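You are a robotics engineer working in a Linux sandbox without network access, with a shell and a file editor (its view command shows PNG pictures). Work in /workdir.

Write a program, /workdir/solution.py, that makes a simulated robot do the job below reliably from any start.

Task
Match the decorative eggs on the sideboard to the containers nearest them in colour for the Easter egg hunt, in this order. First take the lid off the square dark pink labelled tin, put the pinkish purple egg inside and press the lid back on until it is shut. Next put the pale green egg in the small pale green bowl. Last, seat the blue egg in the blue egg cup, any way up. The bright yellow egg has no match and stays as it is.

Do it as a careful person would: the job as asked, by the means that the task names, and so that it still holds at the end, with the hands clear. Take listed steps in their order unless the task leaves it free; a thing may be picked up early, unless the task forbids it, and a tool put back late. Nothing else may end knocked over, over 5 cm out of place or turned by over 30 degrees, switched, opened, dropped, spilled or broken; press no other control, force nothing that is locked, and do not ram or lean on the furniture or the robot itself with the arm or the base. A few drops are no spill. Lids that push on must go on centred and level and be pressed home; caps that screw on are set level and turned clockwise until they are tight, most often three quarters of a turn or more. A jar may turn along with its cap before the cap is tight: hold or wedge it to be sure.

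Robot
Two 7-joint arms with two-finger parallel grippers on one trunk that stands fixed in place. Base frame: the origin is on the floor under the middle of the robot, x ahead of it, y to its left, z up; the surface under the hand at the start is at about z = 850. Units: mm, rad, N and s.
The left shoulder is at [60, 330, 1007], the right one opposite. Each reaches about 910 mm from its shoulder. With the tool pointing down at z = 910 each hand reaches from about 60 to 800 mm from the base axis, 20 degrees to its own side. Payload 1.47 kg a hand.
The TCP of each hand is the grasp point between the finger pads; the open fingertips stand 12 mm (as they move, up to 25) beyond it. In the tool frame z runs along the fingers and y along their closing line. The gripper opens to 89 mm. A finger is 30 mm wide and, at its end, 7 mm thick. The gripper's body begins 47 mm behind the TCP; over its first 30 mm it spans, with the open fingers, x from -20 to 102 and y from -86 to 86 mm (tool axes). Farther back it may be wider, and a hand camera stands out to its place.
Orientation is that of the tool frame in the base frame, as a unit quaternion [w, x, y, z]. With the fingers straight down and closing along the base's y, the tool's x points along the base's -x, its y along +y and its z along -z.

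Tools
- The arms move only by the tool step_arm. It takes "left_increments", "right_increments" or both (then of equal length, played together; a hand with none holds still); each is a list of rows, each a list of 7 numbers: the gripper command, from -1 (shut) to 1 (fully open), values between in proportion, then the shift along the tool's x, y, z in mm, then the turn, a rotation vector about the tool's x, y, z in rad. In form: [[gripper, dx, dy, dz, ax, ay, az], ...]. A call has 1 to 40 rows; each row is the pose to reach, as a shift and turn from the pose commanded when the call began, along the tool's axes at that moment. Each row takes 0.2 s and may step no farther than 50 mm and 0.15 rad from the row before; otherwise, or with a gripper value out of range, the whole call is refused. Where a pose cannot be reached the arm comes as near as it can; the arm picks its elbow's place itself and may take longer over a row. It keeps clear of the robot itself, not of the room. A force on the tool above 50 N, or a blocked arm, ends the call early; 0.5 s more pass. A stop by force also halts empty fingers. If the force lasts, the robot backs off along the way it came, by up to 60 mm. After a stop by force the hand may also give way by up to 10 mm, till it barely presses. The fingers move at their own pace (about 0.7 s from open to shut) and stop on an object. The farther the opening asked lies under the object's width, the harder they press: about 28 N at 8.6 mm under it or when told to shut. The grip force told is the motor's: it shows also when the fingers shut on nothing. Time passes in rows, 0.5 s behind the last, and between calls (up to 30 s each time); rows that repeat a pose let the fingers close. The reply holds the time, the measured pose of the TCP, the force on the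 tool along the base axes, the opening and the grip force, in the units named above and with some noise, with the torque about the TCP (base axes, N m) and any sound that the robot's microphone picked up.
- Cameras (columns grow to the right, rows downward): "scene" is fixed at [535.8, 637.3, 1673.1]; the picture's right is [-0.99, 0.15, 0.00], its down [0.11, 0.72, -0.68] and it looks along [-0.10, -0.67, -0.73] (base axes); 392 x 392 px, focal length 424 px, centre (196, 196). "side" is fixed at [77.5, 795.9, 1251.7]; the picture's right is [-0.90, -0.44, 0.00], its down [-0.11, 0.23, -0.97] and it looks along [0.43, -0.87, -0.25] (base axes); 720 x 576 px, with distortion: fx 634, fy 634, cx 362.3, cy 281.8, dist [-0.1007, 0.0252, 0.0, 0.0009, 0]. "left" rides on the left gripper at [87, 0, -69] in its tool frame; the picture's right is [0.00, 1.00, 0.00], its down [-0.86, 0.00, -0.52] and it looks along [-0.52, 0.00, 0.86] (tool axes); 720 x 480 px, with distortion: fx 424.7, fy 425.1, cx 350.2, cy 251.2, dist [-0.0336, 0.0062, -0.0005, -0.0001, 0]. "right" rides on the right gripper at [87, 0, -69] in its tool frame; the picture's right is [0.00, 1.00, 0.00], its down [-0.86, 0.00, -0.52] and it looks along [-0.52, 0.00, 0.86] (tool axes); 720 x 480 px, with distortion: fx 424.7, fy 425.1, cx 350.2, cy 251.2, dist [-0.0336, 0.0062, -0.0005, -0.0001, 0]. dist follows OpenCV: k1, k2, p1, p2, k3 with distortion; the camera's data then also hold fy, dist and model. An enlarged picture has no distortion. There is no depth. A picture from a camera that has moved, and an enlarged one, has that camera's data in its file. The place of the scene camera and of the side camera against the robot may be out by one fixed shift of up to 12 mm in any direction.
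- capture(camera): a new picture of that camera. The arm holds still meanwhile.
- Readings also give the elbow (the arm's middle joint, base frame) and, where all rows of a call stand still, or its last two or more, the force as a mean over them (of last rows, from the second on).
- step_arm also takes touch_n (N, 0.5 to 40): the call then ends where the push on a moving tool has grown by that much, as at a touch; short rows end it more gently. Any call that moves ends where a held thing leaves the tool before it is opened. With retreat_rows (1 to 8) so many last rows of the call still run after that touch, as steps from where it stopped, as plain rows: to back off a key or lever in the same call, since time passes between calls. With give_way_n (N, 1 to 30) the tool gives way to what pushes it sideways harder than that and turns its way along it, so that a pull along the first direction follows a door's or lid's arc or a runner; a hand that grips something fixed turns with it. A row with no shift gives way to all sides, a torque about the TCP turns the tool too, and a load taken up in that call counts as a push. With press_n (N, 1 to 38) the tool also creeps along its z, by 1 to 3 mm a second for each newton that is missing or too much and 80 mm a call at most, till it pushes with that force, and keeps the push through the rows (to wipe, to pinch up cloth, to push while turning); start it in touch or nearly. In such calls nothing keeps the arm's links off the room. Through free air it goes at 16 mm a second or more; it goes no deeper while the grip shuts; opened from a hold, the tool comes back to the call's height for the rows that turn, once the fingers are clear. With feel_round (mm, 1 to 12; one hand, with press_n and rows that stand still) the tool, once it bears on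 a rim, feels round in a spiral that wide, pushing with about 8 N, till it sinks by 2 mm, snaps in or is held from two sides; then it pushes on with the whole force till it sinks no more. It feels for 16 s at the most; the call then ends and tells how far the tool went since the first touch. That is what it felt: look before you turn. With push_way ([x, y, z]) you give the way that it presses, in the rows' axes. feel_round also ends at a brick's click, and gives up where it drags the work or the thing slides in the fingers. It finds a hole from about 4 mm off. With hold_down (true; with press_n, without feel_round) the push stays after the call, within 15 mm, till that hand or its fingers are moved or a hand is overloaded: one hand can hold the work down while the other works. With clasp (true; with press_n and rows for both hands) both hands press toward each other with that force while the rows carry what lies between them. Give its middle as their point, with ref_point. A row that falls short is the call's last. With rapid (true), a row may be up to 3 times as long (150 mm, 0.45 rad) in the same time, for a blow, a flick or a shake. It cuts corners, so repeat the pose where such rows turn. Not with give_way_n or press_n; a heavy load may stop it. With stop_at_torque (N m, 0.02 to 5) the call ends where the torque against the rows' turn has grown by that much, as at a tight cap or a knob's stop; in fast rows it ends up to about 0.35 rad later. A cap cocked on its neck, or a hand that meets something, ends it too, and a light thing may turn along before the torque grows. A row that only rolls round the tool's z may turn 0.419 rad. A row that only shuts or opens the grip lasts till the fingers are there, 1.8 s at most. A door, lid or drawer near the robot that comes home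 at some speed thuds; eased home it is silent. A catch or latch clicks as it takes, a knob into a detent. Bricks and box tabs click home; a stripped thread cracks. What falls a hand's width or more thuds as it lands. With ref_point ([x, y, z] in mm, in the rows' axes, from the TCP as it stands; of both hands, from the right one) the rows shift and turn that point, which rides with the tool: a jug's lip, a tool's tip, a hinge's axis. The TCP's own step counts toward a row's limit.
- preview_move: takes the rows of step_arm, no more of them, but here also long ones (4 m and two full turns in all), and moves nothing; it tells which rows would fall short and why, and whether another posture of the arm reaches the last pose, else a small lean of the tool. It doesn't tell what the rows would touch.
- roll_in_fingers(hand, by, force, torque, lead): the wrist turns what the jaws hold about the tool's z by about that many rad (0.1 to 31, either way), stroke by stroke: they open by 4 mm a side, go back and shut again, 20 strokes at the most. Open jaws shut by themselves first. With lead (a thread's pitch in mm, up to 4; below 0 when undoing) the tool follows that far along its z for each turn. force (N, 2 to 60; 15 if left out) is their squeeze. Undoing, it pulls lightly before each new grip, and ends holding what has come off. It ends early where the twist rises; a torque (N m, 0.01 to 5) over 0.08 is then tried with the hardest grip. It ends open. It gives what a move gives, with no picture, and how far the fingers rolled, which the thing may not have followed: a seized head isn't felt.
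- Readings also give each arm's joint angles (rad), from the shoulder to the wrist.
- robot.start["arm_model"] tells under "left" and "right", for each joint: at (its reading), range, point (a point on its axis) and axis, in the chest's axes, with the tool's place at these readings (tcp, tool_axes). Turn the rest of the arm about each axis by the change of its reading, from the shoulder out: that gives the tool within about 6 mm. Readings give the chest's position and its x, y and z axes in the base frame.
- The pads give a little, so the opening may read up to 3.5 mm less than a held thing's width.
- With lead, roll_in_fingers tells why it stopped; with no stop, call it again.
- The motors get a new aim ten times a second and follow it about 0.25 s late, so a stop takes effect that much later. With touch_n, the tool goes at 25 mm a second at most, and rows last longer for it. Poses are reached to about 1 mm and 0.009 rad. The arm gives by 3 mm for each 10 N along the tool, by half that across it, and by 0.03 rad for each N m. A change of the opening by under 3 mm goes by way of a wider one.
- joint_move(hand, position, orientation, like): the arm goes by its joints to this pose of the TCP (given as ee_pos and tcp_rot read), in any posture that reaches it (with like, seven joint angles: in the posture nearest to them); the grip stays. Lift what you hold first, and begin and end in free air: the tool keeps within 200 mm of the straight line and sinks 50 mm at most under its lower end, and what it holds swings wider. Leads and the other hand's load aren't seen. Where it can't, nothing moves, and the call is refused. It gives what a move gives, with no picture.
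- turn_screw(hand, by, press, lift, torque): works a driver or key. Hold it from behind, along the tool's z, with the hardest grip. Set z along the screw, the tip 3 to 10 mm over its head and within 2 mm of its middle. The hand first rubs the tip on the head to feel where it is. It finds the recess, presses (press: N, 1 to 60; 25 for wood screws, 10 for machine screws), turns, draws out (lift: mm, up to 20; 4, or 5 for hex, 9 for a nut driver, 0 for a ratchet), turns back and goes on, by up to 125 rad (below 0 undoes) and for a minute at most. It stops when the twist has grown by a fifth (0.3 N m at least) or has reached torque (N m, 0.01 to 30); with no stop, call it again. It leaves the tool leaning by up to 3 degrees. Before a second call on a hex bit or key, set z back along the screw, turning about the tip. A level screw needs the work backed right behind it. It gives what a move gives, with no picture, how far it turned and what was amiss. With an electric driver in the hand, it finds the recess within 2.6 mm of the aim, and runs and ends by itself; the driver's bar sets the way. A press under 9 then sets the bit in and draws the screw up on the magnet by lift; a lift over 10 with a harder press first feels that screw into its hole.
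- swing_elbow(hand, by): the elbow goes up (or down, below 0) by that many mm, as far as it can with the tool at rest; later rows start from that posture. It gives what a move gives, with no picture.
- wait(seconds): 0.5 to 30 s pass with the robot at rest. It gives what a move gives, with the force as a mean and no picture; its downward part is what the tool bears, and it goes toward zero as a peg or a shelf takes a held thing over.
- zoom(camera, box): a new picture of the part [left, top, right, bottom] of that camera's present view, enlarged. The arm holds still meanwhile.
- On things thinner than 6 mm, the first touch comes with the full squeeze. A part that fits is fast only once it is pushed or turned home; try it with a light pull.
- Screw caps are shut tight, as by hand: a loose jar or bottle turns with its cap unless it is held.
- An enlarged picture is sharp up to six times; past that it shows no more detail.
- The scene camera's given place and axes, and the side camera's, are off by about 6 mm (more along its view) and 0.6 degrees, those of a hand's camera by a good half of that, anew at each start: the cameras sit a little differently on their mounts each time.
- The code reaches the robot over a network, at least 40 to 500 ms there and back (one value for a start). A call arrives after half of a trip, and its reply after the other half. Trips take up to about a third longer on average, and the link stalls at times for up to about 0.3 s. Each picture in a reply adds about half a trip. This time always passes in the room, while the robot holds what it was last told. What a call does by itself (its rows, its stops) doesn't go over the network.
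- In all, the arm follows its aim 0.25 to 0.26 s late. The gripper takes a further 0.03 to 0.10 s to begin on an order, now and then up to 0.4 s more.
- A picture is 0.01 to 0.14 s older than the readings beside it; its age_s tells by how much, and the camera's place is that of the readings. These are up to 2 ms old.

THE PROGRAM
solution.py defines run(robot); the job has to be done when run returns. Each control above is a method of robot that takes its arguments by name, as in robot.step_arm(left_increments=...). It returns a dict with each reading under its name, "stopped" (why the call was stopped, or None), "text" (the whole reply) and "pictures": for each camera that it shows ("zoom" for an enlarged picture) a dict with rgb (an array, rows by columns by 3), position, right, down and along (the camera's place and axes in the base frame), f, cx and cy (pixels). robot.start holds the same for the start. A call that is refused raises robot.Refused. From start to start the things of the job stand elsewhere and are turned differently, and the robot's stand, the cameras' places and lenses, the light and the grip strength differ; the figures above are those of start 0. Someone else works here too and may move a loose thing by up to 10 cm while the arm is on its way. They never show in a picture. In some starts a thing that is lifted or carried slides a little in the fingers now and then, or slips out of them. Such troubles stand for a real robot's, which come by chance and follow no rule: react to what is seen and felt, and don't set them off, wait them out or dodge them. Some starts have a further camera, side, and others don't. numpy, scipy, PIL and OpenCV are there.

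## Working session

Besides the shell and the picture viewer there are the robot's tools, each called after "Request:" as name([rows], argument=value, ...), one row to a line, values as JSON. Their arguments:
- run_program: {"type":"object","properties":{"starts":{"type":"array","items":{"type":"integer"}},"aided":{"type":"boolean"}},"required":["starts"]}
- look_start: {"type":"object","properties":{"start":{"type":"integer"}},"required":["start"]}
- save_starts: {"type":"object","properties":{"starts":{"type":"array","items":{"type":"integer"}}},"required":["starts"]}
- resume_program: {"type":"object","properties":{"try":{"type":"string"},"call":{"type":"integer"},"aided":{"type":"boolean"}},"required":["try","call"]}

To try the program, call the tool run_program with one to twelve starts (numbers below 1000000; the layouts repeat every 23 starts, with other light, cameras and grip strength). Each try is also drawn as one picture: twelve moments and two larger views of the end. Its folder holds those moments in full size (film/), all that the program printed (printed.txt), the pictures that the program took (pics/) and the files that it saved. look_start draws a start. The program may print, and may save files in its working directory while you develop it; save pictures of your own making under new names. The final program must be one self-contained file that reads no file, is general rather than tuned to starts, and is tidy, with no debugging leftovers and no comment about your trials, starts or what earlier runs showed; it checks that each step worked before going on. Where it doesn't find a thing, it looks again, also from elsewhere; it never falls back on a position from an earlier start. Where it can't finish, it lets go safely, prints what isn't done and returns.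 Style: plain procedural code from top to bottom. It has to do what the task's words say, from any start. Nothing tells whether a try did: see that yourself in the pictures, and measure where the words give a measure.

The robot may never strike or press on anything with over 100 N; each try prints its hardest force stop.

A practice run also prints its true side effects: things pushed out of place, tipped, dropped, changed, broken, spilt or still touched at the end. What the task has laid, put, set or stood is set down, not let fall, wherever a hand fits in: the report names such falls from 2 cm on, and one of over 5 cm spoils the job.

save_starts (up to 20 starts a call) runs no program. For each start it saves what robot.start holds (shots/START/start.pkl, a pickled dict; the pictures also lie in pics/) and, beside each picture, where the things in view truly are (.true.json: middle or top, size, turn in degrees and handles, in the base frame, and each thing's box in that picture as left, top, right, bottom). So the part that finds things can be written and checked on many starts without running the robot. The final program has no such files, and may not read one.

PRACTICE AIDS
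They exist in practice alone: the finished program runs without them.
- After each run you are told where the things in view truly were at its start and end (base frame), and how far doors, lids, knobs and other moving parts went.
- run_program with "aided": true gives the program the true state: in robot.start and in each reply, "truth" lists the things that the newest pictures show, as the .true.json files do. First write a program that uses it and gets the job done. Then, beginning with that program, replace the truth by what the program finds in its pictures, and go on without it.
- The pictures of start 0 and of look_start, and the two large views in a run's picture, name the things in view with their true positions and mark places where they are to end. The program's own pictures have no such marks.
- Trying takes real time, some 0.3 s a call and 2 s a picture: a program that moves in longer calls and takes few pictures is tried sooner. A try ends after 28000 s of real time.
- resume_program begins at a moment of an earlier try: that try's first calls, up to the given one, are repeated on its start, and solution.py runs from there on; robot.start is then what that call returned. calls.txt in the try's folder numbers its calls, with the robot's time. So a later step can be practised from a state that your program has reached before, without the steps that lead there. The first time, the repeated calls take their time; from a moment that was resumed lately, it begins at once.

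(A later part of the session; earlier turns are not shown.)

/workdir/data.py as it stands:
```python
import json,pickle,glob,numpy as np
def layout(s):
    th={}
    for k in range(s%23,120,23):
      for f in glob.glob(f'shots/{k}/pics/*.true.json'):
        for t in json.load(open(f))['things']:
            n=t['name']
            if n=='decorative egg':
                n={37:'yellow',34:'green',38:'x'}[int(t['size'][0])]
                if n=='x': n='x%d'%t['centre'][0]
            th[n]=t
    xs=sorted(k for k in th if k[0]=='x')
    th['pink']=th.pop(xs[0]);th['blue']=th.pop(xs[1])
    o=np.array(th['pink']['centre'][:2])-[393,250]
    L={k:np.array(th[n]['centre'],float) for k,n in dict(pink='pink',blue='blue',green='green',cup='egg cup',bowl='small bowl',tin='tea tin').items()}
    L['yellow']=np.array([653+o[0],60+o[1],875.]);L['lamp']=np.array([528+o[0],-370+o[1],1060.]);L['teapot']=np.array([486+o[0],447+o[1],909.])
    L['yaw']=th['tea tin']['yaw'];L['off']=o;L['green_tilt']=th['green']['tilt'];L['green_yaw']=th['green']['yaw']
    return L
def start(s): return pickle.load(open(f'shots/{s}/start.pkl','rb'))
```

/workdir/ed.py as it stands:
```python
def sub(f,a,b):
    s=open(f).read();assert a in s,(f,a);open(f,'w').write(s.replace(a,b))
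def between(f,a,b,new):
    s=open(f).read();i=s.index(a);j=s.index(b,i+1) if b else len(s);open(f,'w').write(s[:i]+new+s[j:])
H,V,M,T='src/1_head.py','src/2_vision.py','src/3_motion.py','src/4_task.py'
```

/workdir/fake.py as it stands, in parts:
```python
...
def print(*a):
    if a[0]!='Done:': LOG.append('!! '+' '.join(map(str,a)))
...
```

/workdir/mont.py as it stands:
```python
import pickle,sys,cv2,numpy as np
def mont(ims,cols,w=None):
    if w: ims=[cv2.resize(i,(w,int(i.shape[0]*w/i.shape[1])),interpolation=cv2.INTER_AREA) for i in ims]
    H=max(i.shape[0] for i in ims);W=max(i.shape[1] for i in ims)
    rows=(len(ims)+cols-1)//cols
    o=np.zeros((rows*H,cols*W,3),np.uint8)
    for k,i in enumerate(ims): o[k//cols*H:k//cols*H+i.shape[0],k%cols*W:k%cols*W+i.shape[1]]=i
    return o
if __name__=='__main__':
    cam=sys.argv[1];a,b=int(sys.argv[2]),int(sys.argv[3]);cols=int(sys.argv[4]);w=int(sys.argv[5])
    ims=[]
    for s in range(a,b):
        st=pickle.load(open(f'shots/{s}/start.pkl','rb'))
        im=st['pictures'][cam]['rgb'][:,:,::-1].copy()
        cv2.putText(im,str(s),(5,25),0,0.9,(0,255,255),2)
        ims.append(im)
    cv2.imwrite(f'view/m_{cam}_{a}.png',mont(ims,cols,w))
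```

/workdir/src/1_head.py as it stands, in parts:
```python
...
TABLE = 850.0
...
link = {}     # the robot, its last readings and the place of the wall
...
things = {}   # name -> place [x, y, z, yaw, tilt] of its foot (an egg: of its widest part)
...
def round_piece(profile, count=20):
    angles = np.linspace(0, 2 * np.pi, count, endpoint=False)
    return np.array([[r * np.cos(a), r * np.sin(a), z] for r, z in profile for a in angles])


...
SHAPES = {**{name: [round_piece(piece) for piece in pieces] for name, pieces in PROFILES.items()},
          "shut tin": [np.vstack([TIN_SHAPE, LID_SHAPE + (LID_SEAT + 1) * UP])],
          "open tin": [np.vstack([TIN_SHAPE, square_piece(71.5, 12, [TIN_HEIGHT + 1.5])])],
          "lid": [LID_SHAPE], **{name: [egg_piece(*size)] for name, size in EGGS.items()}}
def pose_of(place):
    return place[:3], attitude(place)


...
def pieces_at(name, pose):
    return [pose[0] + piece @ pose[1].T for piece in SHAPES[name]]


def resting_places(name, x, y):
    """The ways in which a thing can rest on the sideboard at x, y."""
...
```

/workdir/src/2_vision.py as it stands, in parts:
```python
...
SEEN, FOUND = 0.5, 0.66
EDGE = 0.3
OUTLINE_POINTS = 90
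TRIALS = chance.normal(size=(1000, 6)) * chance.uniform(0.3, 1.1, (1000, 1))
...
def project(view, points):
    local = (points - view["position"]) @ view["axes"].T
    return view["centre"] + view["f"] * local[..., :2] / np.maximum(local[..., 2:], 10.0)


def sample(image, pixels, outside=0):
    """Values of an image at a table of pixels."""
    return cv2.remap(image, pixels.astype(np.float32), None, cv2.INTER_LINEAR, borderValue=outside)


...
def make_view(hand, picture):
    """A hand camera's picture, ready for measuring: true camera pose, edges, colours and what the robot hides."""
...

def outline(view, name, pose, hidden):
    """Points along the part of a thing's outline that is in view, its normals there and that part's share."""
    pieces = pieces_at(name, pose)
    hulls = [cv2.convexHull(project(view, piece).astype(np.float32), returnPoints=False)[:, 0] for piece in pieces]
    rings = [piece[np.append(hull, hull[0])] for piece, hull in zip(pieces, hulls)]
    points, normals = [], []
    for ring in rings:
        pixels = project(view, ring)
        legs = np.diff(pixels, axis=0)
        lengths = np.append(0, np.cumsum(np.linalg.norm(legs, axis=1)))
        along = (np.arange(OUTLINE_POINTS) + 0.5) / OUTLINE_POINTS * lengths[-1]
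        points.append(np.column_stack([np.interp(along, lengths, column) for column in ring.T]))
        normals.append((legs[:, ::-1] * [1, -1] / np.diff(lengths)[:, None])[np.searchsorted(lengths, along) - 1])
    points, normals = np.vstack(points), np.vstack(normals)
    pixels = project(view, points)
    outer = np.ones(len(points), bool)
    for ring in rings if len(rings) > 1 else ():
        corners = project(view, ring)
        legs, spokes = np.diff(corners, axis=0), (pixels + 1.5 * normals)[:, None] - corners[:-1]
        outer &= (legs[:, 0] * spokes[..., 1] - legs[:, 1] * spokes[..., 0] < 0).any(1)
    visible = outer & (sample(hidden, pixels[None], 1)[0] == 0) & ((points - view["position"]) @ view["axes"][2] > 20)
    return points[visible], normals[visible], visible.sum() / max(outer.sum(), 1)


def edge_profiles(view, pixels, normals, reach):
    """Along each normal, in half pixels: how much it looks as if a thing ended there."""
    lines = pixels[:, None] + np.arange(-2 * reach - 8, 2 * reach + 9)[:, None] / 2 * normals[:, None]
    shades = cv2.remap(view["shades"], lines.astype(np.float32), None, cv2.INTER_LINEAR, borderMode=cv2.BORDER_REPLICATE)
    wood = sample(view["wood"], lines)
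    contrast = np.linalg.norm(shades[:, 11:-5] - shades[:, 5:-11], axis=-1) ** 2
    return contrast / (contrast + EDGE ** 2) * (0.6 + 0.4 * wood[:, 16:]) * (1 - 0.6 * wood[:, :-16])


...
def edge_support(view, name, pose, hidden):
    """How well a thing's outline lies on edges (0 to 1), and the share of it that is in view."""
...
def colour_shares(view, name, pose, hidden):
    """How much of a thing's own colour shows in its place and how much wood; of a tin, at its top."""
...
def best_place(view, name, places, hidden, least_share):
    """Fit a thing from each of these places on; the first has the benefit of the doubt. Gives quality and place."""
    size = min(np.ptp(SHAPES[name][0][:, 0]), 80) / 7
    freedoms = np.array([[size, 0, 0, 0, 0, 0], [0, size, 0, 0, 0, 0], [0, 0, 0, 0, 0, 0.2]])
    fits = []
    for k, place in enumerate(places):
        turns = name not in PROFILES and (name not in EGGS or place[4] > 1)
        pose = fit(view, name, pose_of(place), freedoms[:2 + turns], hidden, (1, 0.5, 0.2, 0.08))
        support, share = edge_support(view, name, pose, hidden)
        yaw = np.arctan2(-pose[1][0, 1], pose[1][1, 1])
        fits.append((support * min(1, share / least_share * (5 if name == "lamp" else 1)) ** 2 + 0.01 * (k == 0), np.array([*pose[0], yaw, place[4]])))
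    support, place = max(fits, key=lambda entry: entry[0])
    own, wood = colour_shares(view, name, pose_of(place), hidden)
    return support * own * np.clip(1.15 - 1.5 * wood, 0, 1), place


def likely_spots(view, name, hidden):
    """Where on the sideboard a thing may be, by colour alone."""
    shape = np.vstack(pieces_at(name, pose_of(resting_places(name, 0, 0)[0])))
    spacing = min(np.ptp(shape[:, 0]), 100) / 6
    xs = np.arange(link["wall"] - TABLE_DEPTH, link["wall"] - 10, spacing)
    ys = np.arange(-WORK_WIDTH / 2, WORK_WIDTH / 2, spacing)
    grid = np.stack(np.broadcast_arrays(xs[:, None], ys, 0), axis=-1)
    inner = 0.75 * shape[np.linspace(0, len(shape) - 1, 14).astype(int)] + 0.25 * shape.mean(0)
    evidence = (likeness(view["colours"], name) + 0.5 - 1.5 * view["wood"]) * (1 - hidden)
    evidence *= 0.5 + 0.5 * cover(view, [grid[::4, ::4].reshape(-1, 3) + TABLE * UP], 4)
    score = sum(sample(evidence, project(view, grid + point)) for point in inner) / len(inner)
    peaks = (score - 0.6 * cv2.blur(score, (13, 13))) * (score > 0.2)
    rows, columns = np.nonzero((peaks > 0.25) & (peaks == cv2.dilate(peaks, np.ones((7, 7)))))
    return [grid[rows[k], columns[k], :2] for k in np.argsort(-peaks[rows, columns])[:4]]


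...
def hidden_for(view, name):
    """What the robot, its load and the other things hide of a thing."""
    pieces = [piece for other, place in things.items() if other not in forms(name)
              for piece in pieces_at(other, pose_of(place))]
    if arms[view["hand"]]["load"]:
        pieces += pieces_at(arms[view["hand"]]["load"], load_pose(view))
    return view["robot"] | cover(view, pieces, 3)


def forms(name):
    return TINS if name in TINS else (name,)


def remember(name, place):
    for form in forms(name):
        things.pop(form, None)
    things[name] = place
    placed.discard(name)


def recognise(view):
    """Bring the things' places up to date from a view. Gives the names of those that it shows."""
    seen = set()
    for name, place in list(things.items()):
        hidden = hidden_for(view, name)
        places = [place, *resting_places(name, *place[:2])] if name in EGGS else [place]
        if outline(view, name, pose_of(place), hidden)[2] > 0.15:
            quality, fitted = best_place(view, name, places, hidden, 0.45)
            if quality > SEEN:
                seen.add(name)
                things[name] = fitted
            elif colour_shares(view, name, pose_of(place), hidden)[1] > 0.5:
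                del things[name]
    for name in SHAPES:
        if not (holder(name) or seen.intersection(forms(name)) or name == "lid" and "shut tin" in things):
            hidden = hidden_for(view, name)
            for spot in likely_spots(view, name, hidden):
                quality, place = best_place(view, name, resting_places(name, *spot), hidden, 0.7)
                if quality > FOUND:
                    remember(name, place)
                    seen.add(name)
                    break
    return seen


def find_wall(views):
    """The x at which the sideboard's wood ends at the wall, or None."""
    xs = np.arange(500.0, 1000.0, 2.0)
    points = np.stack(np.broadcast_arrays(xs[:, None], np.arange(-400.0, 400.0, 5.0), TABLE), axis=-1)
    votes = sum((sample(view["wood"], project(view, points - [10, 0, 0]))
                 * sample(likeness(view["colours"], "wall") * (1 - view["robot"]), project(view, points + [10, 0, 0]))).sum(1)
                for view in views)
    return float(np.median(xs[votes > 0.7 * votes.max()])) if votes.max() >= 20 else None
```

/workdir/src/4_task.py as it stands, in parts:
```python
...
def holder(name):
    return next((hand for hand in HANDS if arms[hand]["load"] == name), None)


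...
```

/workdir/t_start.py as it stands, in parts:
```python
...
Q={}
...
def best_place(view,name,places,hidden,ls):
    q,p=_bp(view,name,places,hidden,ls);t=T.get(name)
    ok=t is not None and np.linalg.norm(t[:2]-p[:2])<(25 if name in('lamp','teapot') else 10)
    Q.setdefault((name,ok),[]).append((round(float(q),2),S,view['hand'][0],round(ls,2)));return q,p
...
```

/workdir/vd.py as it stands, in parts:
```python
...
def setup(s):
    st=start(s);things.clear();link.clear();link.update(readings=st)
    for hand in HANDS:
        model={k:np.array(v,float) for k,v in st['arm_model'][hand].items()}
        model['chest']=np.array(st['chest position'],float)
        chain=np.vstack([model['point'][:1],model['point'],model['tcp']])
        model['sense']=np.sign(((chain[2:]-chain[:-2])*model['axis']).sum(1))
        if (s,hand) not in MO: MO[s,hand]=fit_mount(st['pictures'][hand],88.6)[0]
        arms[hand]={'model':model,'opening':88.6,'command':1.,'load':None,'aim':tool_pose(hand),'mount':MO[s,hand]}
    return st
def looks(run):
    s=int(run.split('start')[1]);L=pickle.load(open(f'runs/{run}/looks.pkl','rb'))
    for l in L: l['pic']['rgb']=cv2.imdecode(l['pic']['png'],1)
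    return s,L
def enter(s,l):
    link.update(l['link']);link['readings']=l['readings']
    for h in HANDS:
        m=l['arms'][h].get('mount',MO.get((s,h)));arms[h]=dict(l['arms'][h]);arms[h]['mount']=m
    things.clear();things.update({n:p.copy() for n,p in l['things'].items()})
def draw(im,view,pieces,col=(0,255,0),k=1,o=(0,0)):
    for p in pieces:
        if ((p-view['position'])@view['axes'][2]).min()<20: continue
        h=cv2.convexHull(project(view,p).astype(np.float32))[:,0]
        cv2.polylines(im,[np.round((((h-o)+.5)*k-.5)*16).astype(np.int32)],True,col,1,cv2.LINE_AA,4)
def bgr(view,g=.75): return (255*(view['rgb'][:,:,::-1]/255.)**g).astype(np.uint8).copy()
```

View /workdir/view/a.jpg

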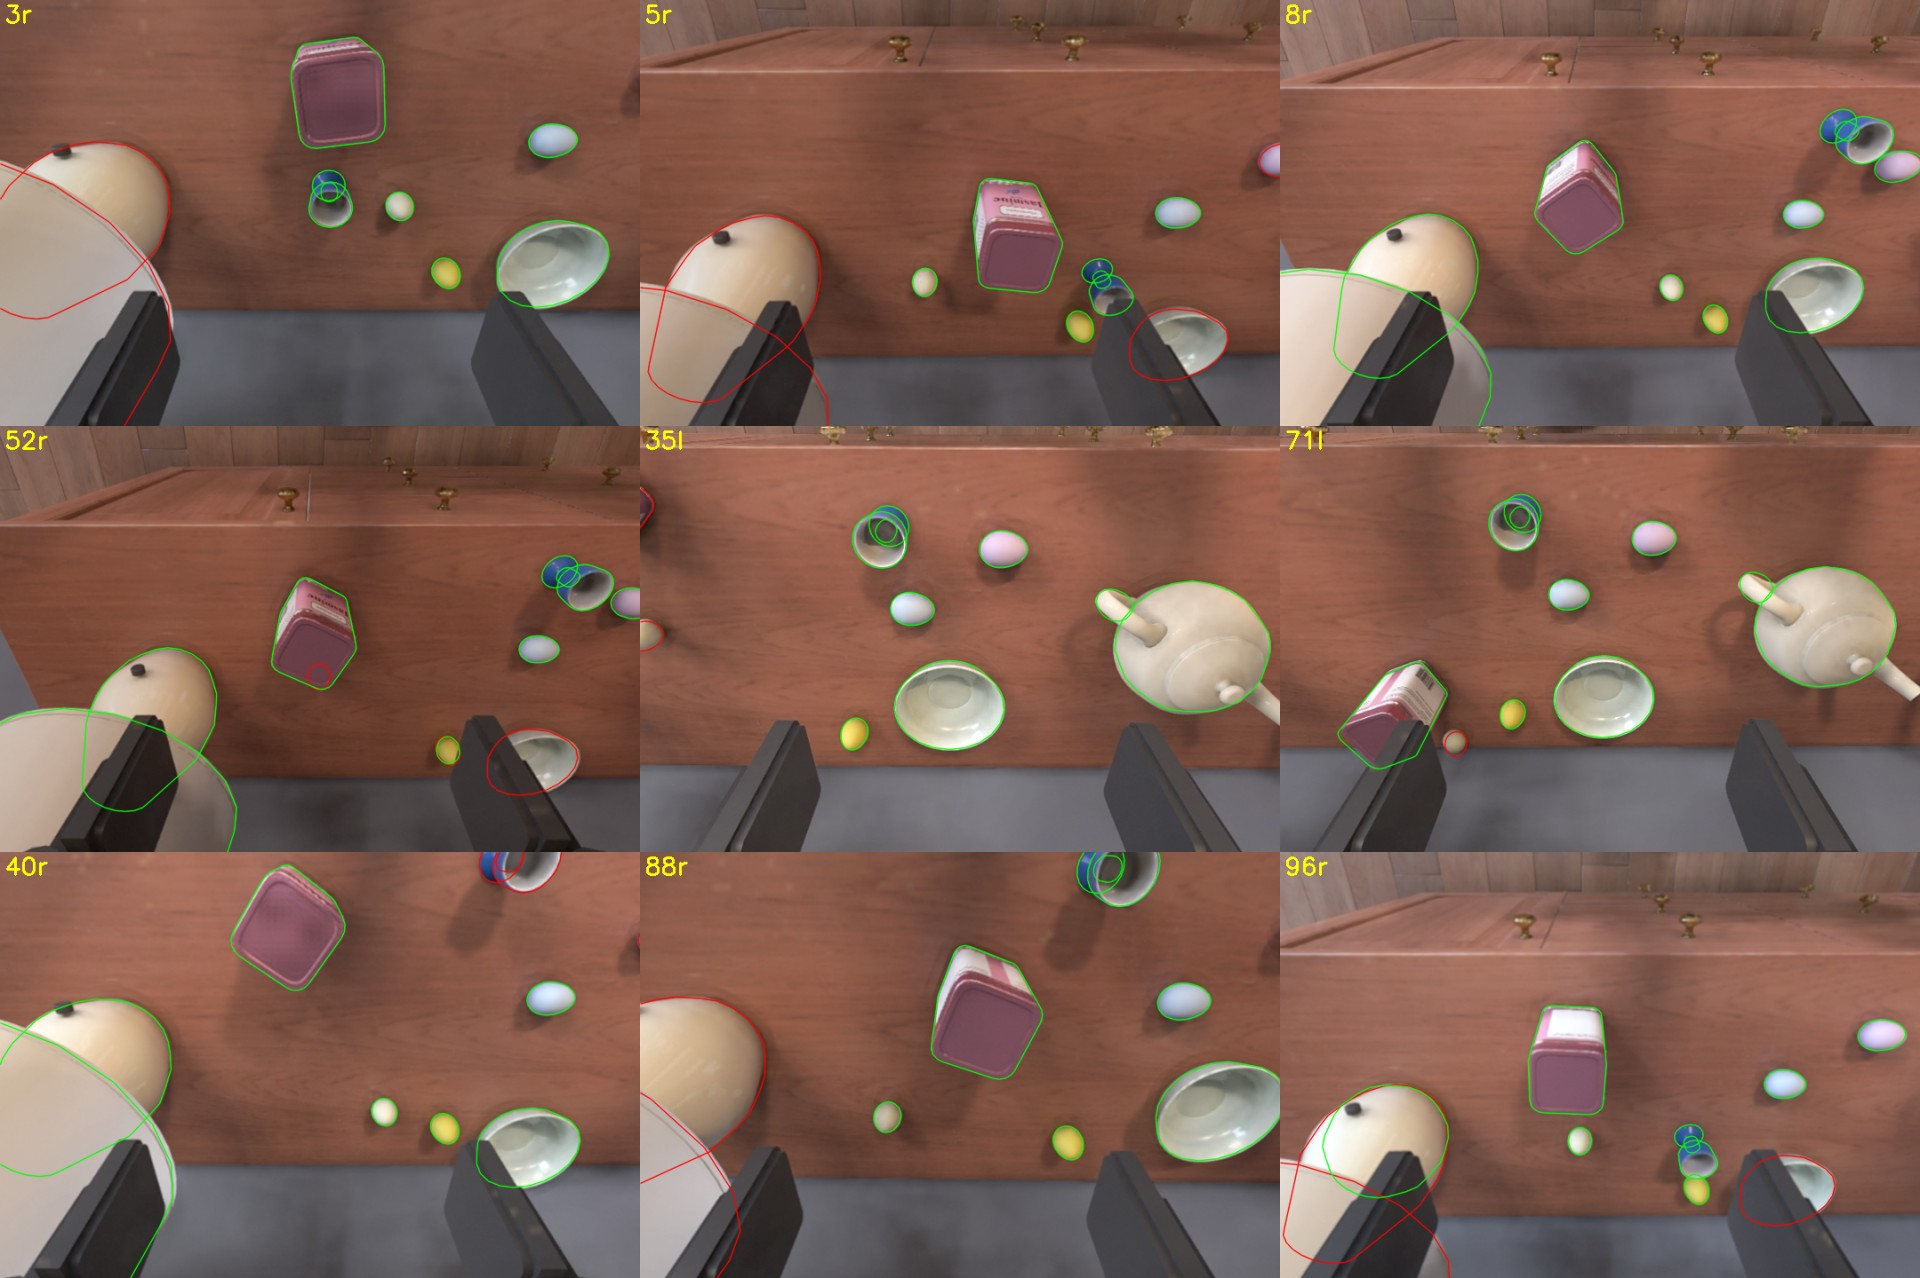

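```bash
cd /workdir && python3 - <<'E'
from ed import *
between(V,'def outline(','def edge_profiles','''def outline(view, name, pose, hidden):
    """Points along the part of a thing's outline that is in view, its normals there, and how much of it that is."""
    rings = []
    for piece in pieces_at(name, pose):
        hull = cv2.convexHull(project(view, piece).astype(np.float32), returnPoints=False)[:, 0]
        rings.append(piece[np.append(hull, hull[0])])
    points, normals = [], []
    for ring in rings:
        legs = np.diff(project(view, ring), axis=0)
        lengths = np.append(0, np.cumsum(np.linalg.norm(legs, axis=1)))
        along = np.arange(0.1, min(lengths[-1], 20000), OUTLINE_STEP)
        points.append(np.column_stack([np.interp(along, lengths, column) for column in ring.T]))
        normals.append((legs[:, ::-1] * [1, -1] / np.diff(lengths)[:, None])[np.searchsorted(lengths, along) - 1])
    points, normals = np.vstack(points), np.vstack(normals)
    pixels, outer = project(view, points), np.ones(len(points), bool)
    for ring in rings if len(rings) > 1 else ():
        corners = project(view, ring)
        legs, spokes = np.diff(corners, axis=0), (pixels + 1.5 * normals)[:, None] - corners[:-1]
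        outer &= (legs[:, 0] * spokes[..., 1] - legs[:, 1] * spokes[..., 0] < 0).any(1)
    ahead = (points - view["position"]) @ view["axes"][2] > 20
    visible = np.flatnonzero(outer & ahead & (sample(hidden, pixels[None], 1)[0] == 0)) if ahead.any() else []
    some = visible[::1 + len(visible) // 120]
    return points[some], normals[some], len(visible) / np.clip(outer.sum(), 1, 500 / OUTLINE_STEP)


''')
sub(V,'OUTLINE_POINTS = 90','OUTLINE_STEP = 2.5')
sub(V,'min(1, share / least_share * (5 if name == "lamp" else 1)) ** 2','min(1, share / least_share) ** 2')
sub(V,'''              for piece in pieces_at(other, pose_of(place))]
''','''              for piece in pieces_at(other, pose_of(place))]
    if "teapot" in things and name != "teapot":
        pieces.append(things["teapot"][:3] + HANDLE_SWEEP)
''')
sub(V,'BALL =','HANDLE_SWEEP = round_piece([(120, 50), (125, 115)])\nBALL =')
between(V,'        if not (holder(name) or seen','def find_wall','''        if not (holder(name) or seen.intersection(forms(name))) and (name != "lid" or "open tin" in things):
            hidden = hidden_for(view, name)
            finds = [best_place(view, name, resting_places(name, *spot), hidden, 0.7)
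                     for spot in likely_spots(view, name, hidden)]
            quality, place = max(finds, key=lambda entry: entry[0], default=(0, None))
            if quality > FOUND:
                remember(name, place)
                seen.add(name)
    return seen


''')
E
export OMP_NUM_THREADS=1; python3 t_start.py 0 50 > /tmp/a.txt & python3 t_start.py 50 100 > /tmp/b.txt; wait; cat /tmp/a.txt /tmp/b.txt | sed 's/np.//g' | grep -v ' pose '
```

```text
2 missing teapot
3 missing lamp
4 missing lamp
5 missing lamp
6 missing lamp
7 missing lamp
15 missing lamp
16 missing lamp
22 missing lamp
26 missing lamp
27 missing lamp
28 missing lamp
30 missing lamp
31 missing lamp
36 missing lamp
37 missing lamp
39 missing lamp
40 missing cup
42 missing lamp
43 missing lamp
45 missing lamp
48 missing green
49 missing lamp
1.0948342657089234
wall [-0.74  0.    0.  ] [2.27 0.   0.  ] [8. 0. 0.]
lamp [-1.72  0.79  0.  ] [1.46 1.35 0.  ] [4.73 3.05 0.  ]
teapot [2.81 3.1  0.  ] [1.84 2.2  0.  ] [7.43 7.13 0.  ]
bowl [-2.27 -0.66  0.  ] [1.98 1.78 0.  ] [5.85 4.62 0.  ]
cup [ 0.22 -0.46  0.  ] [1.4  1.06 0.  ] [4.42 2.84 0.  ]
shut tin [-0.08 -0.56  0.31] [1.25 0.75 0.85] [3.58 2.12 2.79]
pink [ 0.11 -1.71 -2.61] [1.62 1.47 6.91] [ 5.18  6.09 30.88]
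blue [-0.15 -1.19  0.61] [1.42 1.25 0.95] [3.28 4.14 2.59]
yellow [-0.47 -0.73  0.  ] [1.86 1.55 0.  ] [4.31 4.5  0.  ]
green [ 0.02 -0.24  0.49] [1.83 1.23 2.37] [ 4.3   3.09 13.24]
('blue', False_) 83 [0.   0.01 0.21] [(0.37, 30, 'l', 0.7), (0.33, 42, 'l', 0.7), (0.32, 24, 'l', 0.7), (0.32, 7, 'l', 0.7)]
('blue', True_) 167 [0.99 0.99 1.  ] [(0.98, 3, 'l', 0.7), (0.98, 7, 'l', 0.7), (0.98, 7, 'l', 0.7), (0.98, 25, 'l', 0.7)]
('bowl', False_) 106 [0.   0.12 0.51] [(1.0, 31, 'l', 0.7), (0.61, 9, 'l', 0.7), (0.6, 40, 'l', 0.7), (0.59, 10, 'l', 0.7)]
('bowl', True_) 98 [0.92 0.98 1.  ] [(0.11, 4, 'r', 0.45), (0.2, 39, 'r', 0.7), (0.47, 39, 'r', 0.45), (0.6, 37, 'r', 0.45)]
('cup', False_) 168 [0.   0.   0.08] [(0.15, 3, 'l', 0.7), (0.14, 26, 'l', 0.7), (0.11, 49, 'l', 0.7), (0.11, 42, 'l', 0.7)]
('cup', True_) 96 [0.84 0.98 0.99] [(0.07, 20, 'l', 0.7), (0.57, 23, 'l', 0.7), (0.63, 40, 'r', 0.7), (0.65, 42, 'l', 0.7)]
('green', False_) 167 [0.   0.   0.15] [(0.59, 17, 'l', 0.7), (0.52, 42, 'l', 0.7), (0.44, 28, 'r', 0.7), (0.44, 22, 'r', 0.7)]
('green', True_) 100 [0.93 1.   1.  ] [(0.0, 5, 'l', 0.7), (0.38, 28, 'l', 0.7), (0.41, 37, 'l', 0.7), (0.63, 48, 'l', 0.7)]
('lamp', False_) 192 [0.   0.03 0.28] [(0.52, 23, 'l', 0.7), (0.48, 40, 'l', 0.7), (0.45, 47, 'l', 0.7), (0.45, 3, 'l', 0.7)]
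('lamp', True_) 48 [0.25 0.79 0.88] [(0.07, 27, 'l', 0.7), (0.19, 27, 'r', 0.7), (0.21, 27, 'r', 0.7), (0.22, 39, 'r', 0.7)]
('open tin', False) 88 [0.   0.03 0.19] [(0.35, 2, 'l', 0.7), (0.24, 45, 'l', 0.7), (0.24, 20, 'l', 0.7), (0.21, 38, 'l', 0.7)]
('pink', False_) 91 [0.   0.01 0.04] [(0.19, 48, 'l', 0.7), (0.17, 2, 'l', 0.7), (0.14, 41, 'l', 0.7), (0.13, 45, 'l', 0.7)]
('pink', True_) 171 [0.97 0.99 0.99] [(0.11, 6, 'r', 0.7), (0.25, 6, 'r', 0.45), (0.73, 42, 'l', 0.7), (0.76, 41, 'l', 0.7)]
('shut tin', False_) 36 [0.   0.   0.33] [(0.46, 2, 'r', 0.7), (0.43, 48, 'r', 0.7), (0.39, 25, 'r', 0.7), (0.34, 45, 'l', 0.7)]
('shut tin', True_) 87 [0.67 0.88 0.92] [(0.43, 38, 'l', 0.7), (0.5, 49, 'l', 0.7), (0.51, 26, 'l', 0.7), (0.57, 3, 'l', 0.7)]
('teapot', False_) 107 [0.   0.02 0.35] [(0.64, 7, 'r', 0.7), (0.64, 5, 'r', 0.7), (0.61, 31, 'r', 0.7), (0.54, 30, 'r', 0.7)]
('teapot', True_) 50 [0.83 0.88 0.89] [(0.65, 2, 'l', 0.7), (0.7, 9, 'l', 0.7), (0.71, 25, 'l', 0.7), (0.74, 48, 'l', 0.7)]
('yellow', False_) 80 [0. 0. 0.] [(0.92, 31, 'l', 0.7), (0.0, 49, 'l', 0.7), (0.0, 49, 'l', 0.7), (0.0, 49, 'l', 0.7)]
('yellow', True_) 106 [0.95 0.97 0.99] [(0.14, 34, 'r', 0.7), (0.4, 34, 'r', 0.45), (0.58, 12, 'r', 0.45), (0.92, 31, 'r', 0.45)]
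51 missing teapot
53 missing lamp
54 missing lamp
56 missing lamp
60 missing lamp
61 missing lamp
62 missing lamp
64 missing lamp
65 missing lamp
66 missing lamp
71 missing lamp
72 missing lamp
75 missing lamp
77 missing lamp
77 off teapot [  35.55 -809.71    0.      0.      0.  ]
81 missing lamp
82 off bowl [-9.62 -4.2   0.    0.    0.  ]
83 missing lamp
84 missing lamp
85 missing lamp
86 missing lamp
88 missing lamp
88 missing cup
89 missing lamp
90 missing lamp
91 missing lamp
92 missing lamp
94 missing lamp
94 missing green
96 missing lamp
96 off teapot [  34.06 -812.26    0.      0.      0.  ]
97 missing lamp
97 off teapot [  36.74 -813.22    0.      0.      0.  ]
98 missing lamp
99 missing lamp
99 off green [  9.11  -2.35  -2.5  -25.69   1.57]
1.1343573904037476
wall [-0.88  0.    0.  ] [1.98 0.   0.  ] [7. 0. 0.]
lamp [-2.24  1.34  0.  ] [1.35 1.48 0.  ] [5.06 4.74 0.  ]
teapot [  4.69 -46.51   0.  ] [  7.93 195.43   0.  ] [ 36.74 813.22   0.  ]
bowl [-3.05 -0.79  0.  ] [2.15 2.05 0.  ] [9.62 5.39 0.  ]
cup [-0.22 -0.37  0.  ] [1.62 1.39 0.  ] [5.07 5.84 0.  ]
shut tin [-0.42 -0.43  0.24] [1.34 0.89 0.87] [4.78 2.19 3.14]
pink [-0.17 -1.62 -2.42] [1.79 1.59 8.5 ] [ 5.57  5.75 34.29]
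blue [-0.47 -1.13  0.45] [1.61 1.3  0.99] [4.97 4.03 3.05]
yellow [-0.72 -0.54  0.  ] [2.42 1.44 0.  ] [7.02 3.78 0.  ]
green [-0.23 -0.27  0.09] [2.51 1.24 0.62] [9.11 3.12 4.41]
('blue', False_) 87 [0.   0.   0.24] [(0.45, 94, 'l', 0.7), (0.44, 83, 'l', 0.7), (0.4, 96, 'l', 0.7), (0.36, 51, 'l', 0.7)]
('blue', True_) 163 [0.99 0.99 1.  ] [(0.95, 88, 'l', 0.7), (0.98, 72, 'l', 0.7), (0.98, 94, 'l', 0.7), (0.98, 95, 'l', 0.7)]
('bowl', False_) 119 [0.   0.02 0.47] [(1.0, 82, 'r', 0.45), (0.57, 88, 'l', 0.7), (0.57, 81, 'l', 0.7), (0.54, 78, 'l', 0.7)]
('bowl', True_) 101 [0.79 0.98 0.99] [(0.11, 51, 'r', 0.45), (0.16, 53, 'r', 0.7), (0.18, 73, 'r', 0.7), (0.18, 75, 'r', 0.7)]
('cup', False_) 173 [0.   0.   0.07] [(0.32, 88, 'r', 0.7), (0.2, 69, 'l', 0.7), (0.11, 88, 'l', 0.7), (0.11, 81, 'l', 0.7)]
('cup', True_) 95 [0.92 0.98 1.  ] [(0.29, 94, 'l', 0.7), (0.54, 66, 'l', 0.7), (0.73, 67, 'r', 0.45), (0.77, 66, 'r', 0.7)]
('green', False_) 157 [0.   0.   0.22] [(0.68, 51, 'l', 0.7), (0.54, 94, 'r', 0.7), (0.54, 88, 'l', 0.7), (0.54, 51, 'l', 0.7)]
('green', True_) 104 [0.87 1.   1.  ] [(0.0, 52, 'r', 0.45), (0.13, 75, 'r', 0.7), (0.21, 75, 'r', 0.45), (0.4, 94, 'l', 0.7)]
('lamp', False_) 213 [0.   0.03 0.21] [(0.42, 93, 'l', 0.7), (0.42, 83, 'l', 0.7), (0.42, 62, 'l', 0.7), (0.4, 74, 'l', 0.7)]
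('lamp', True_) 45 [0.26 0.51 0.87] [(0.2, 78, 'l', 0.7), (0.24, 56, 'r', 0.7), (0.25, 62, 'r', 0.7), (0.25, 84, 'r', 0.7)]
('open tin', False) 104 [0.   0.02 0.18] [(0.24, 91, 'l', 0.7), (0.23, 83, 'l', 0.7), (0.22, 53, 'l', 0.7), (0.21, 86, 'l', 0.7)]
('pink', False_) 100 [0.   0.01 0.04] [(0.14, 91, 'l', 0.7), (0.11, 91, 'l', 0.7), (0.06, 93, 'l', 0.7), (0.06, 81, 'l', 0.7)]
('pink', True_) 162 [0.97 0.99 0.99] [(0.05, 90, 'r', 0.7), (0.18, 87, 'r', 0.7), (0.44, 87, 'r', 0.45), (0.6, 95, 'r', 0.45)]
('shut tin', False_) 52 [0.   0.   0.26] [(0.44, 93, 'l', 0.7), (0.43, 92, 'l', 0.7), (0.41, 91, 'l', 0.7), (0.32, 94, 'l', 0.7)]
('shut tin', True_) 85 [0.58 0.88 0.92] [(0.0, 63, 'l', 0.7), (0.47, 64, 'l', 0.7), (0.47, 83, 'l', 0.7), (0.47, 96, 'l', 0.7)]
('teapot', False_) 126 [0.   0.02 0.43] [(0.72, 97, 'r', 0.7), (0.71, 96, 'r', 0.7), (0.67, 77, 'r', 0.7), (0.62, 91, 'r', 0.7)]
('teapot', True_) 52 [0.81 0.87 0.9 ] [(0.15, 98, 'r', 0.7), (0.4, 98, 'r', 0.45), (0.53, 51, 'l', 0.7), (0.79, 60, 'l', 0.7)]
('yellow', False_) 89 [0. 0. 0.] [(0.0, 99, 'l', 0.7), (0.0, 99, 'l', 0.7), (0.0, 99, 'l', 0.7), (0.0, 98, 'l', 0.7)]
('yellow', True_) 113 [0.94 0.97 0.99] [(0.19, 70, 'r', 0.7), (0.46, 70, 'r', 0.45), (0.9, 57, 'r', 0.45), (0.91, 61, 'l', 0.7)]
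```

```bash
cd /workdir && python3 - <<'E'
exec(open('vd.py').read())
ims=[]
for S in (3,5,27,39):
    h='right';st=setup(S);link['wall']=TT[S%23][1];v=make_view(h,st['pictures'][h]);im=bgr(v);p=pose_of(TT[S%23][0]['lamp']);hid=v['robot']
    print(edge_support(v,'lamp',p,hid),colour_shares(v,'lamp',p,hid),best_place(v,'lamp',[TT[S%23][0]['lamp']],hid,.7),likely_spots(v,'lamp',hid))
    pts,n,_=outline(v,'lamp',p,hid);px=project(v,pts);pr=edge_profiles(v,px,n,3).max(1)
    for a,b in zip(px,pr): cv2.circle(im,tuple(a.astype(int)),2,(0,int(255*b),int(255*(1-b))),-1)
    ims.append(im)
cv2.imwrite('view/a.jpg',mont(ims,2,720),[1,90])
E
```

```text
(np.float32(0.9207098), np.float64(0.685)) (1.0, np.float32(0.0041854265)) (np.float64(0.9353957289731016), array([ 476.44, -418.13,  850.  ,   -0.  ,    0.  ])) [array([ 454.67, -383.33]), array([554.67, 116.67])]
(np.float32(0.80502397), np.float64(0.79)) (1.0, np.float32(0.007708482)) (np.float32(0.85818934), array([ 576.74, -371.65,  850.  ,   -0.  ,    0.  ])) [array([ 554.67, -333.33]), array([538.  , -33.33]), array([ 571.33, -516.67]), array([ 654.67, -516.67])]
(np.float32(0.94564533), np.float64(0.42)) (1.0, np.float32(0.0031980549)) (np.float64(0.343837807786708), array([ 577.59, -471.76,  850.  ,   -0.  ,    0.  ])) [array([ 471.33, -450.  ]), array([ 554.67, -433.33]), array([ 571.33, -516.67]), array([671.33, -33.33])]
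(np.float32(0.9542163), np.float64(0.42)) (1.0, np.float32(0.010753903)) (np.float64(0.35539161682128906), array([ 529.16, -471.04,  850.  ,   -0.  ,    0.  ])) [array([ 421.33, -416.67]), array([ 504.67, -433.33]), array([304.67,  -0.  ])]
```

View /workdir/view/a.jpg

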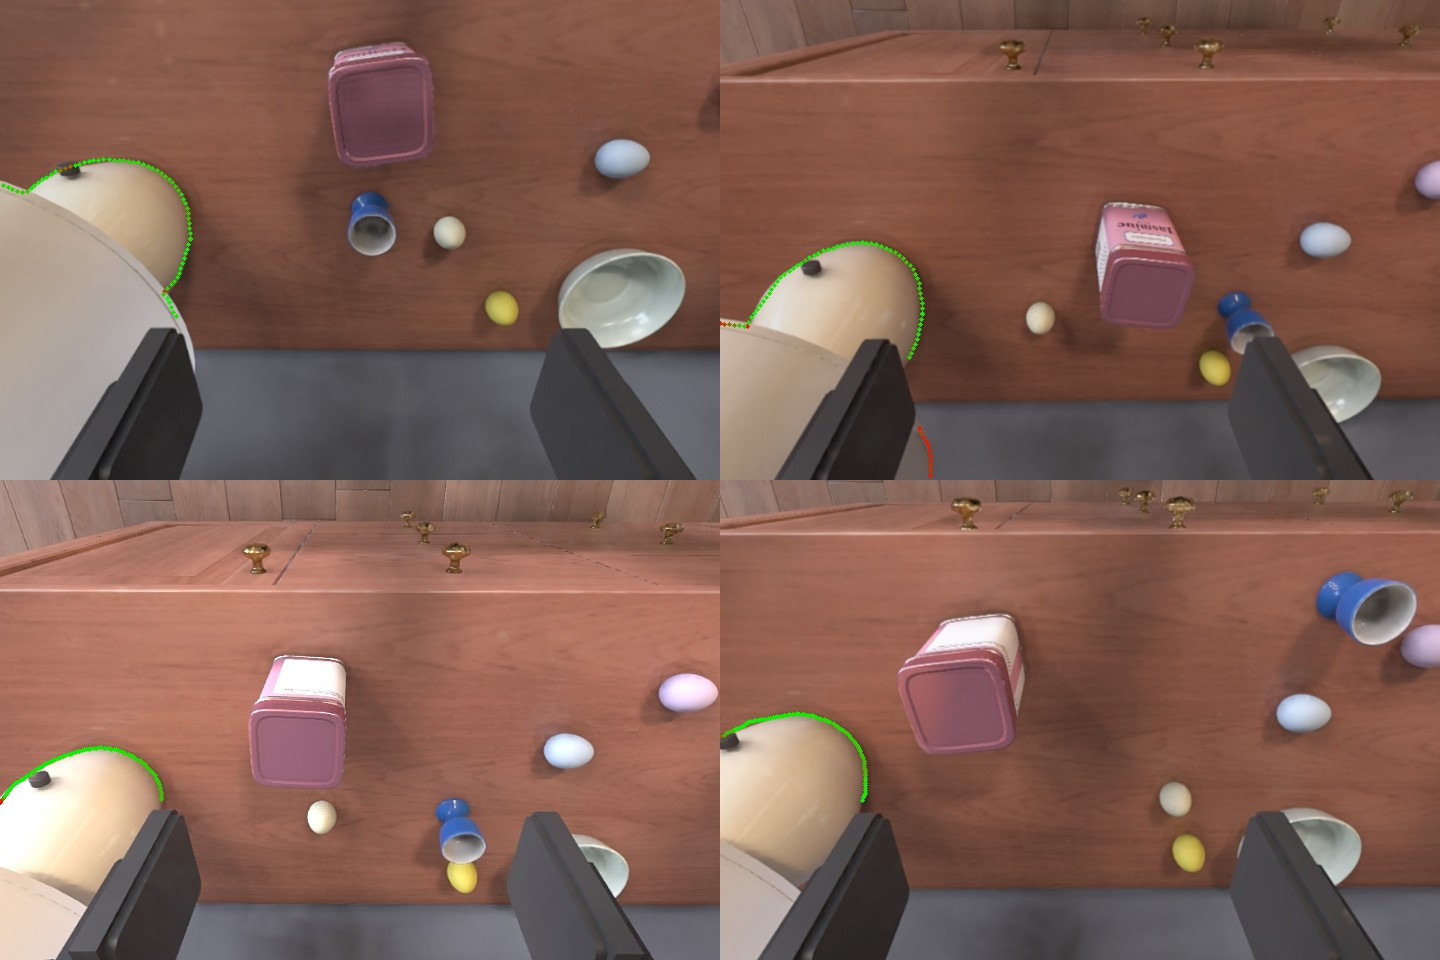

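```bash
cd /workdir && python3 - <<'E'
from ed import *
sub(V,'size = min(np.ptp(SHAPES[name][0][:, 0]), 80) / 7','size = np.ptp(SHAPES[name][0][:, 0]) / 7')
sub(V,'hidden, (1, 0.5, 0.2, 0.08))','hidden, (1.2, 0.7, 0.3, 0.12, 0.06))')
sub(V,'''resting_places(name, *spot), hidden, 0.7)''','''resting_places(name, *spot), hidden, 0.4 if name == "lamp" else 0.7)''')
sub(V,'''    shape = np.vstack(pieces_at(name, pose_of(resting_places(name, 0, 0)[0])))
''','''    shape = np.vstack(pieces_at(name, pose_of(resting_places(name, 0, 0)[0])))
    shape = shape[shape[:, 2] < TABLE + 150]
''')
E
export OMP_NUM_THREADS=1; python3 t_start.py 0 50 > /tmp/a.txt & python3 t_start.py 50 100 > /tmp/b.txt; wait; cat /tmp/a.txt /tmp/b.txt | sed 's/np.//g' | grep -v ' pose ' | grep -E '^[0-9]|lamp|teapot'
cat > t_run.py <<'E'
exec(open('vd.py').read())
_bp=best_place
def best_place(view,name,places,hidden,ls):
    q,p=_bp(view,name,places,hidden,ls);Q[name]=max(Q.get(name,0),q);return q,p
for run in sys.argv[1:]:
    s,L=looks(run);setup(s);ims=[]
    for i,l in enumerate(L):
        enter(s,l);T={n:p.copy() for n,p in things.items()};Q={};t=time.time()
        v=make_view(l['hand'],l['pic']);seen=recognise(v);im=bgr(v);o=[]
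        for n in SHAPES:
            if n in seen and n in T: e=things[n]-T[n];o.append(f"{n[:4]} {Q[n]:.2f}/{np.hypot(*e[:2]):.0f}"+('P' if abs(e[4])>1 else ''))
            elif n in seen: o.append(f'NEW {n} {Q[n]:.2f} {things[n][:2].round()}')
            elif n in T and n not in things: o.append(f'LOST {n}')
            elif Q.get(n,0)>.3: o.append(f'({n[:4]} {Q[n]:.2f})')
            if n in things: draw(im,v,pieces_at(n,pose_of(things[n])),(0,255,0) if n in seen else (0,0,255))
        print(run[-7:],i,f'{time.time()-t:.1f}s',*o,sep=' | ');cv2.putText(im,str(i),(5,25),0,.9,(0,255,255),2);ims.append(im)
    cv2.imwrite(f'view/{run}.jpg',mont(ims,5,400),[1,90])
E
python3 t_run.py 016_start0 016_start7 016_start12
```

```text
2 missing teapot
5 missing teapot
40 missing cup
48 missing green
1.2414465475082397
lamp [-0.61  0.12  0.  ] [1.94 1.61 0.  ] [4.18 3.23 0.  ]
teapot [2.86 3.03 0.  ] [1.82 2.16 0.  ] [7.37 6.91 0.  ]
('lamp', False_) 228 [0.01 0.04 0.43] [(0.69, 5, 'l', 0.4), (0.62, 23, 'l', 0.4), (0.55, 47, 'l', 0.4), (0.55, 24, 'l', 0.4)]
('lamp', True_) 57 [0.77 0.89 0.97] [(0.2, 1, 'l', 0.4), (0.28, 36, 'l', 0.4), (0.33, 27, 'l', 0.4), (0.43, 22, 'l', 0.4)]
('teapot', False_) 85 [0.   0.01 0.04] [(0.09, 45, 'l', 0.7), (0.09, 23, 'l', 0.7), (0.08, 39, 'l', 0.7), (0.06, 14, 'l', 0.7)]
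('teapot', True_) 49 [0.83 0.88 0.89] [(0.65, 2, 'l', 0.7), (0.7, 9, 'l', 0.7), (0.71, 25, 'l', 0.7), (0.74, 48, 'l', 0.7)]
51 missing teapot
52 missing teapot
60 missing teapot
76 missing teapot
82 off bowl [-9.55 -4.31  0.    0.    0.  ]
99 off green [  8.93  -2.48  -2.5  -25.42   1.57]
1.2465561199188233
lamp [-0.69 -0.01  0.  ] [1.95 1.61 0.  ] [5.36 3.75 0.  ]
teapot [2.78 3.53 0.  ] [1.09 1.84 0.  ] [5.08 6.31 0.  ]
('lamp', False_) 245 [0.01 0.04 0.43] [(0.85, 60, 'l', 0.4), (0.85, 51, 'l', 0.4), (0.67, 76, 'l', 0.4), (0.67, 52, 'l', 0.4)]
('lamp', True_) 57 [0.78 0.92 0.97] [(0.69, 55, 'l', 0.4), (0.75, 78, 'r', 0.45), (0.77, 59, 'r', 0.4), (0.77, 69, 'r', 0.4)]
('teapot', False_) 89 [0.   0.02 0.06] [(0.09, 92, 'l', 0.7), (0.09, 91, 'l', 0.7), (0.09, 69, 'l', 0.7), (0.08, 71, 'l', 0.7)]
('teapot', True_) 48 [0.85 0.88 0.9 ] [(0.17, 98, 'r', 0.7), (0.4, 98, 'r', 0.45), (0.76, 95, 'l', 0.7), (0.83, 63, 'l', 0.7)]
_start0 | 0 | 0.2s | bowl 0.95/2 | teap 0.87/4 | cup 0.94/4 | shut 0.82/1 | pink 1.00/2 | blue 1.00/2 | gree 0.99/4 | yell 0.97/2
_start0 | 1 | 0.5s | bowl 0.99/3 | lamp 0.87/2 | cup 0.98/5 | shut 0.91/2 | blue 1.00/3 | gree 1.00/4
_start0 | 2 | 0.7s | shut 0.79/1 | blue 0.90/1
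_start0 | 3 | 1.4s | (lamp 0.62) | lid 0.85/1
_start0 | 4 | 1.0s | (lamp 0.40) | pink 0.97/1 | (blue 0.37)
_start0 | 5 | 0.8s | (blue 0.39)
_start0 | 6 | 0.7s | (cup 0.32) | open 0.97/0 | lid 0.73/1 | (blue 0.34) | gree 0.93/2P
_start0 | 7 | 0.9s | open 0.98/0 | lid 0.73/1 | (blue 0.39) | gree 0.90/3P
_start0 | 8 | 1.1s | lid 0.89/1 | (blue 0.44)
_start0 | 9 | 1.1s
_start0 | 10 | 0.4s | (lamp 0.38) | open 0.95/0 | blue 0.98/4
_start0 | 11 | 0.5s | (lamp 0.43) | cup 0.97/2 | shut 0.79/0 | blue 0.98/4 | gree 0.96/1 | (yell 0.35)
_start0 | 12 | 0.4s | gree 0.95/0
_start0 | 13 | 0.4s
_start0 | 14 | 0.4s | bowl 0.97/2 | blue 0.87/0
_start0 | 15 | 0.4s | bowl 0.93/2 | blue 0.86/0
_start0 | 16 | 0.6s | bowl 0.90/2 | teap 0.65/7 | blue 0.98/1
_start0 | 17 | 0.7s | bowl 0.88/1
_start0 | 18 | 1.0s | lamp 0.66/3
_start0 | 19 | 1.1s | lamp 0.65/3
_start7 | 0 | 0.5s | bowl 0.99/8 | (lamp 0.61) | teap 0.90/1 | cup 0.96/3 | (open 0.34) | pink 0.99/4 | blue 0.99/4 | gree 1.00/6
_start7 | 1 | 0.2s | lamp 0.86/4 | cup 0.98/3 | shut 0.88/2 | pink 0.99/3 | blue 0.99/3 | gree 1.00/4 | yell 0.95/4
_start7 | 2 | 0.8s | cup 0.97/3 | shut 0.77/0 | blue 0.91/2
_start7 | 3 | 0.7s | (cup 0.42) | lid 0.81/1 | blue 0.80/2
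_start7 | 4 | 0.8s | (cup 0.31) | (open 0.39) | pink 0.97/0 | (blue 0.39)
_start7 | 5 | 0.7s | (open 0.31) | (blue 0.39)
_start7 | 6 | 0.5s | (cup 0.30) | open 0.98/1 | lid 0.74/2 | blue 0.96/1 | (gree 0.44) | yell 0.51/7P
_start7 | 7 | 0.7s | (cup 0.49) | open 0.98/1 | lid 0.77/2 | blue 0.94/2 | (gree 0.46) | yell 0.59/3P
_start7 | 8 | 0.4s | lid 0.85/1 | yell 0.78/1
_start7 | 9 | 0.4s | yell 0.79/1
_start7 | 10 | 0.7s | open 0.95/1 | gree 0.99/3
_start7 | 11 | 0.8s | lamp 0.84/4 | shut 0.77/2 | gree 0.98/2
_start7 | 12 | 0.7s | gree 0.91/0
_start7 | 13 | 0.5s
_start7 | 14 | 0.3s | bowl 0.88/2 | yell 0.83/1
_start7 | 15 | 0.3s | bowl 0.89/2 | yell 0.81/0
_start7 | 16 | 1.0s | bowl 0.97/4 | (teap 0.40) | cup 0.89/1 | blue 0.96/2
_start7 | 17 | 0.8s | bowl 0.97/3 | cup 0.88/0
start12 | 0 | 0.4s | bowl 0.99/1 | teap 0.91/6 | cup 0.99/2 | (open 0.32) | pink 1.00/1 | blue 1.00/2 | gree 0.96/3 | yell 0.94/3
start12 | 1 | 0.2s | bowl 1.00/4 | lamp 0.86/3 | cup 0.98/1 | shut 0.97/1 | pink 0.99/2 | blue 1.00/2 | gree 1.00/1 | yell 0.94/2
start12 | 2 | 1.0s | (lamp 0.33) | (cup 0.31) | shut 0.81/0
start12 | 3 | 1.1s | lid 0.83/1
start12 | 4 | 0.7s | (lamp 0.38) | (open 0.36) | pink 0.98/1 | blue 0.55/0
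start12 | 5 | 0.6s | (lamp 0.39) | blue 0.56/0
start12 | 6 | 0.5s | cup 0.64/1 | open 0.91/1 | (blue 0.53) | gree 0.99/1
start12 | 7 | 0.6s | cup 0.99/2 | open 0.92/1 | lid 0.72/2 | (blue 0.52) | gree 0.99/1
start12 | 8 | 0.4s | lid 0.91/1
start12 | 9 | 0.4s
start12 | 10 | 0.5s | open 0.97/1
start12 | 11 | 0.6s | lamp 0.88/3 | shut 0.84/2 | gree 0.99/1
start12 | 12 | 0.3s | gree 0.97/0
start12 | 13 | 0.2s
start12 | 14 | 0.4s | bowl 0.98/1 | blue 0.85/0
start12 | 15 | 0.4s | bowl 0.95/1 | blue 0.86/0
start12 | 16 | 0.7s | bowl 0.94/3 | cup 0.83/1 | blue 0.98/1 | yell 0.84/2
start12 | 17 | 0.8s | bowl 0.95/3 | cup 0.80/0 | yell 0.84/3
start12 | 18 | 0.8s | (lamp 0.31) | (teap 0.32)
start12 | 19 | 1.2s | (lamp 0.46) | cup 0.97/1 | (open 0.33)
```

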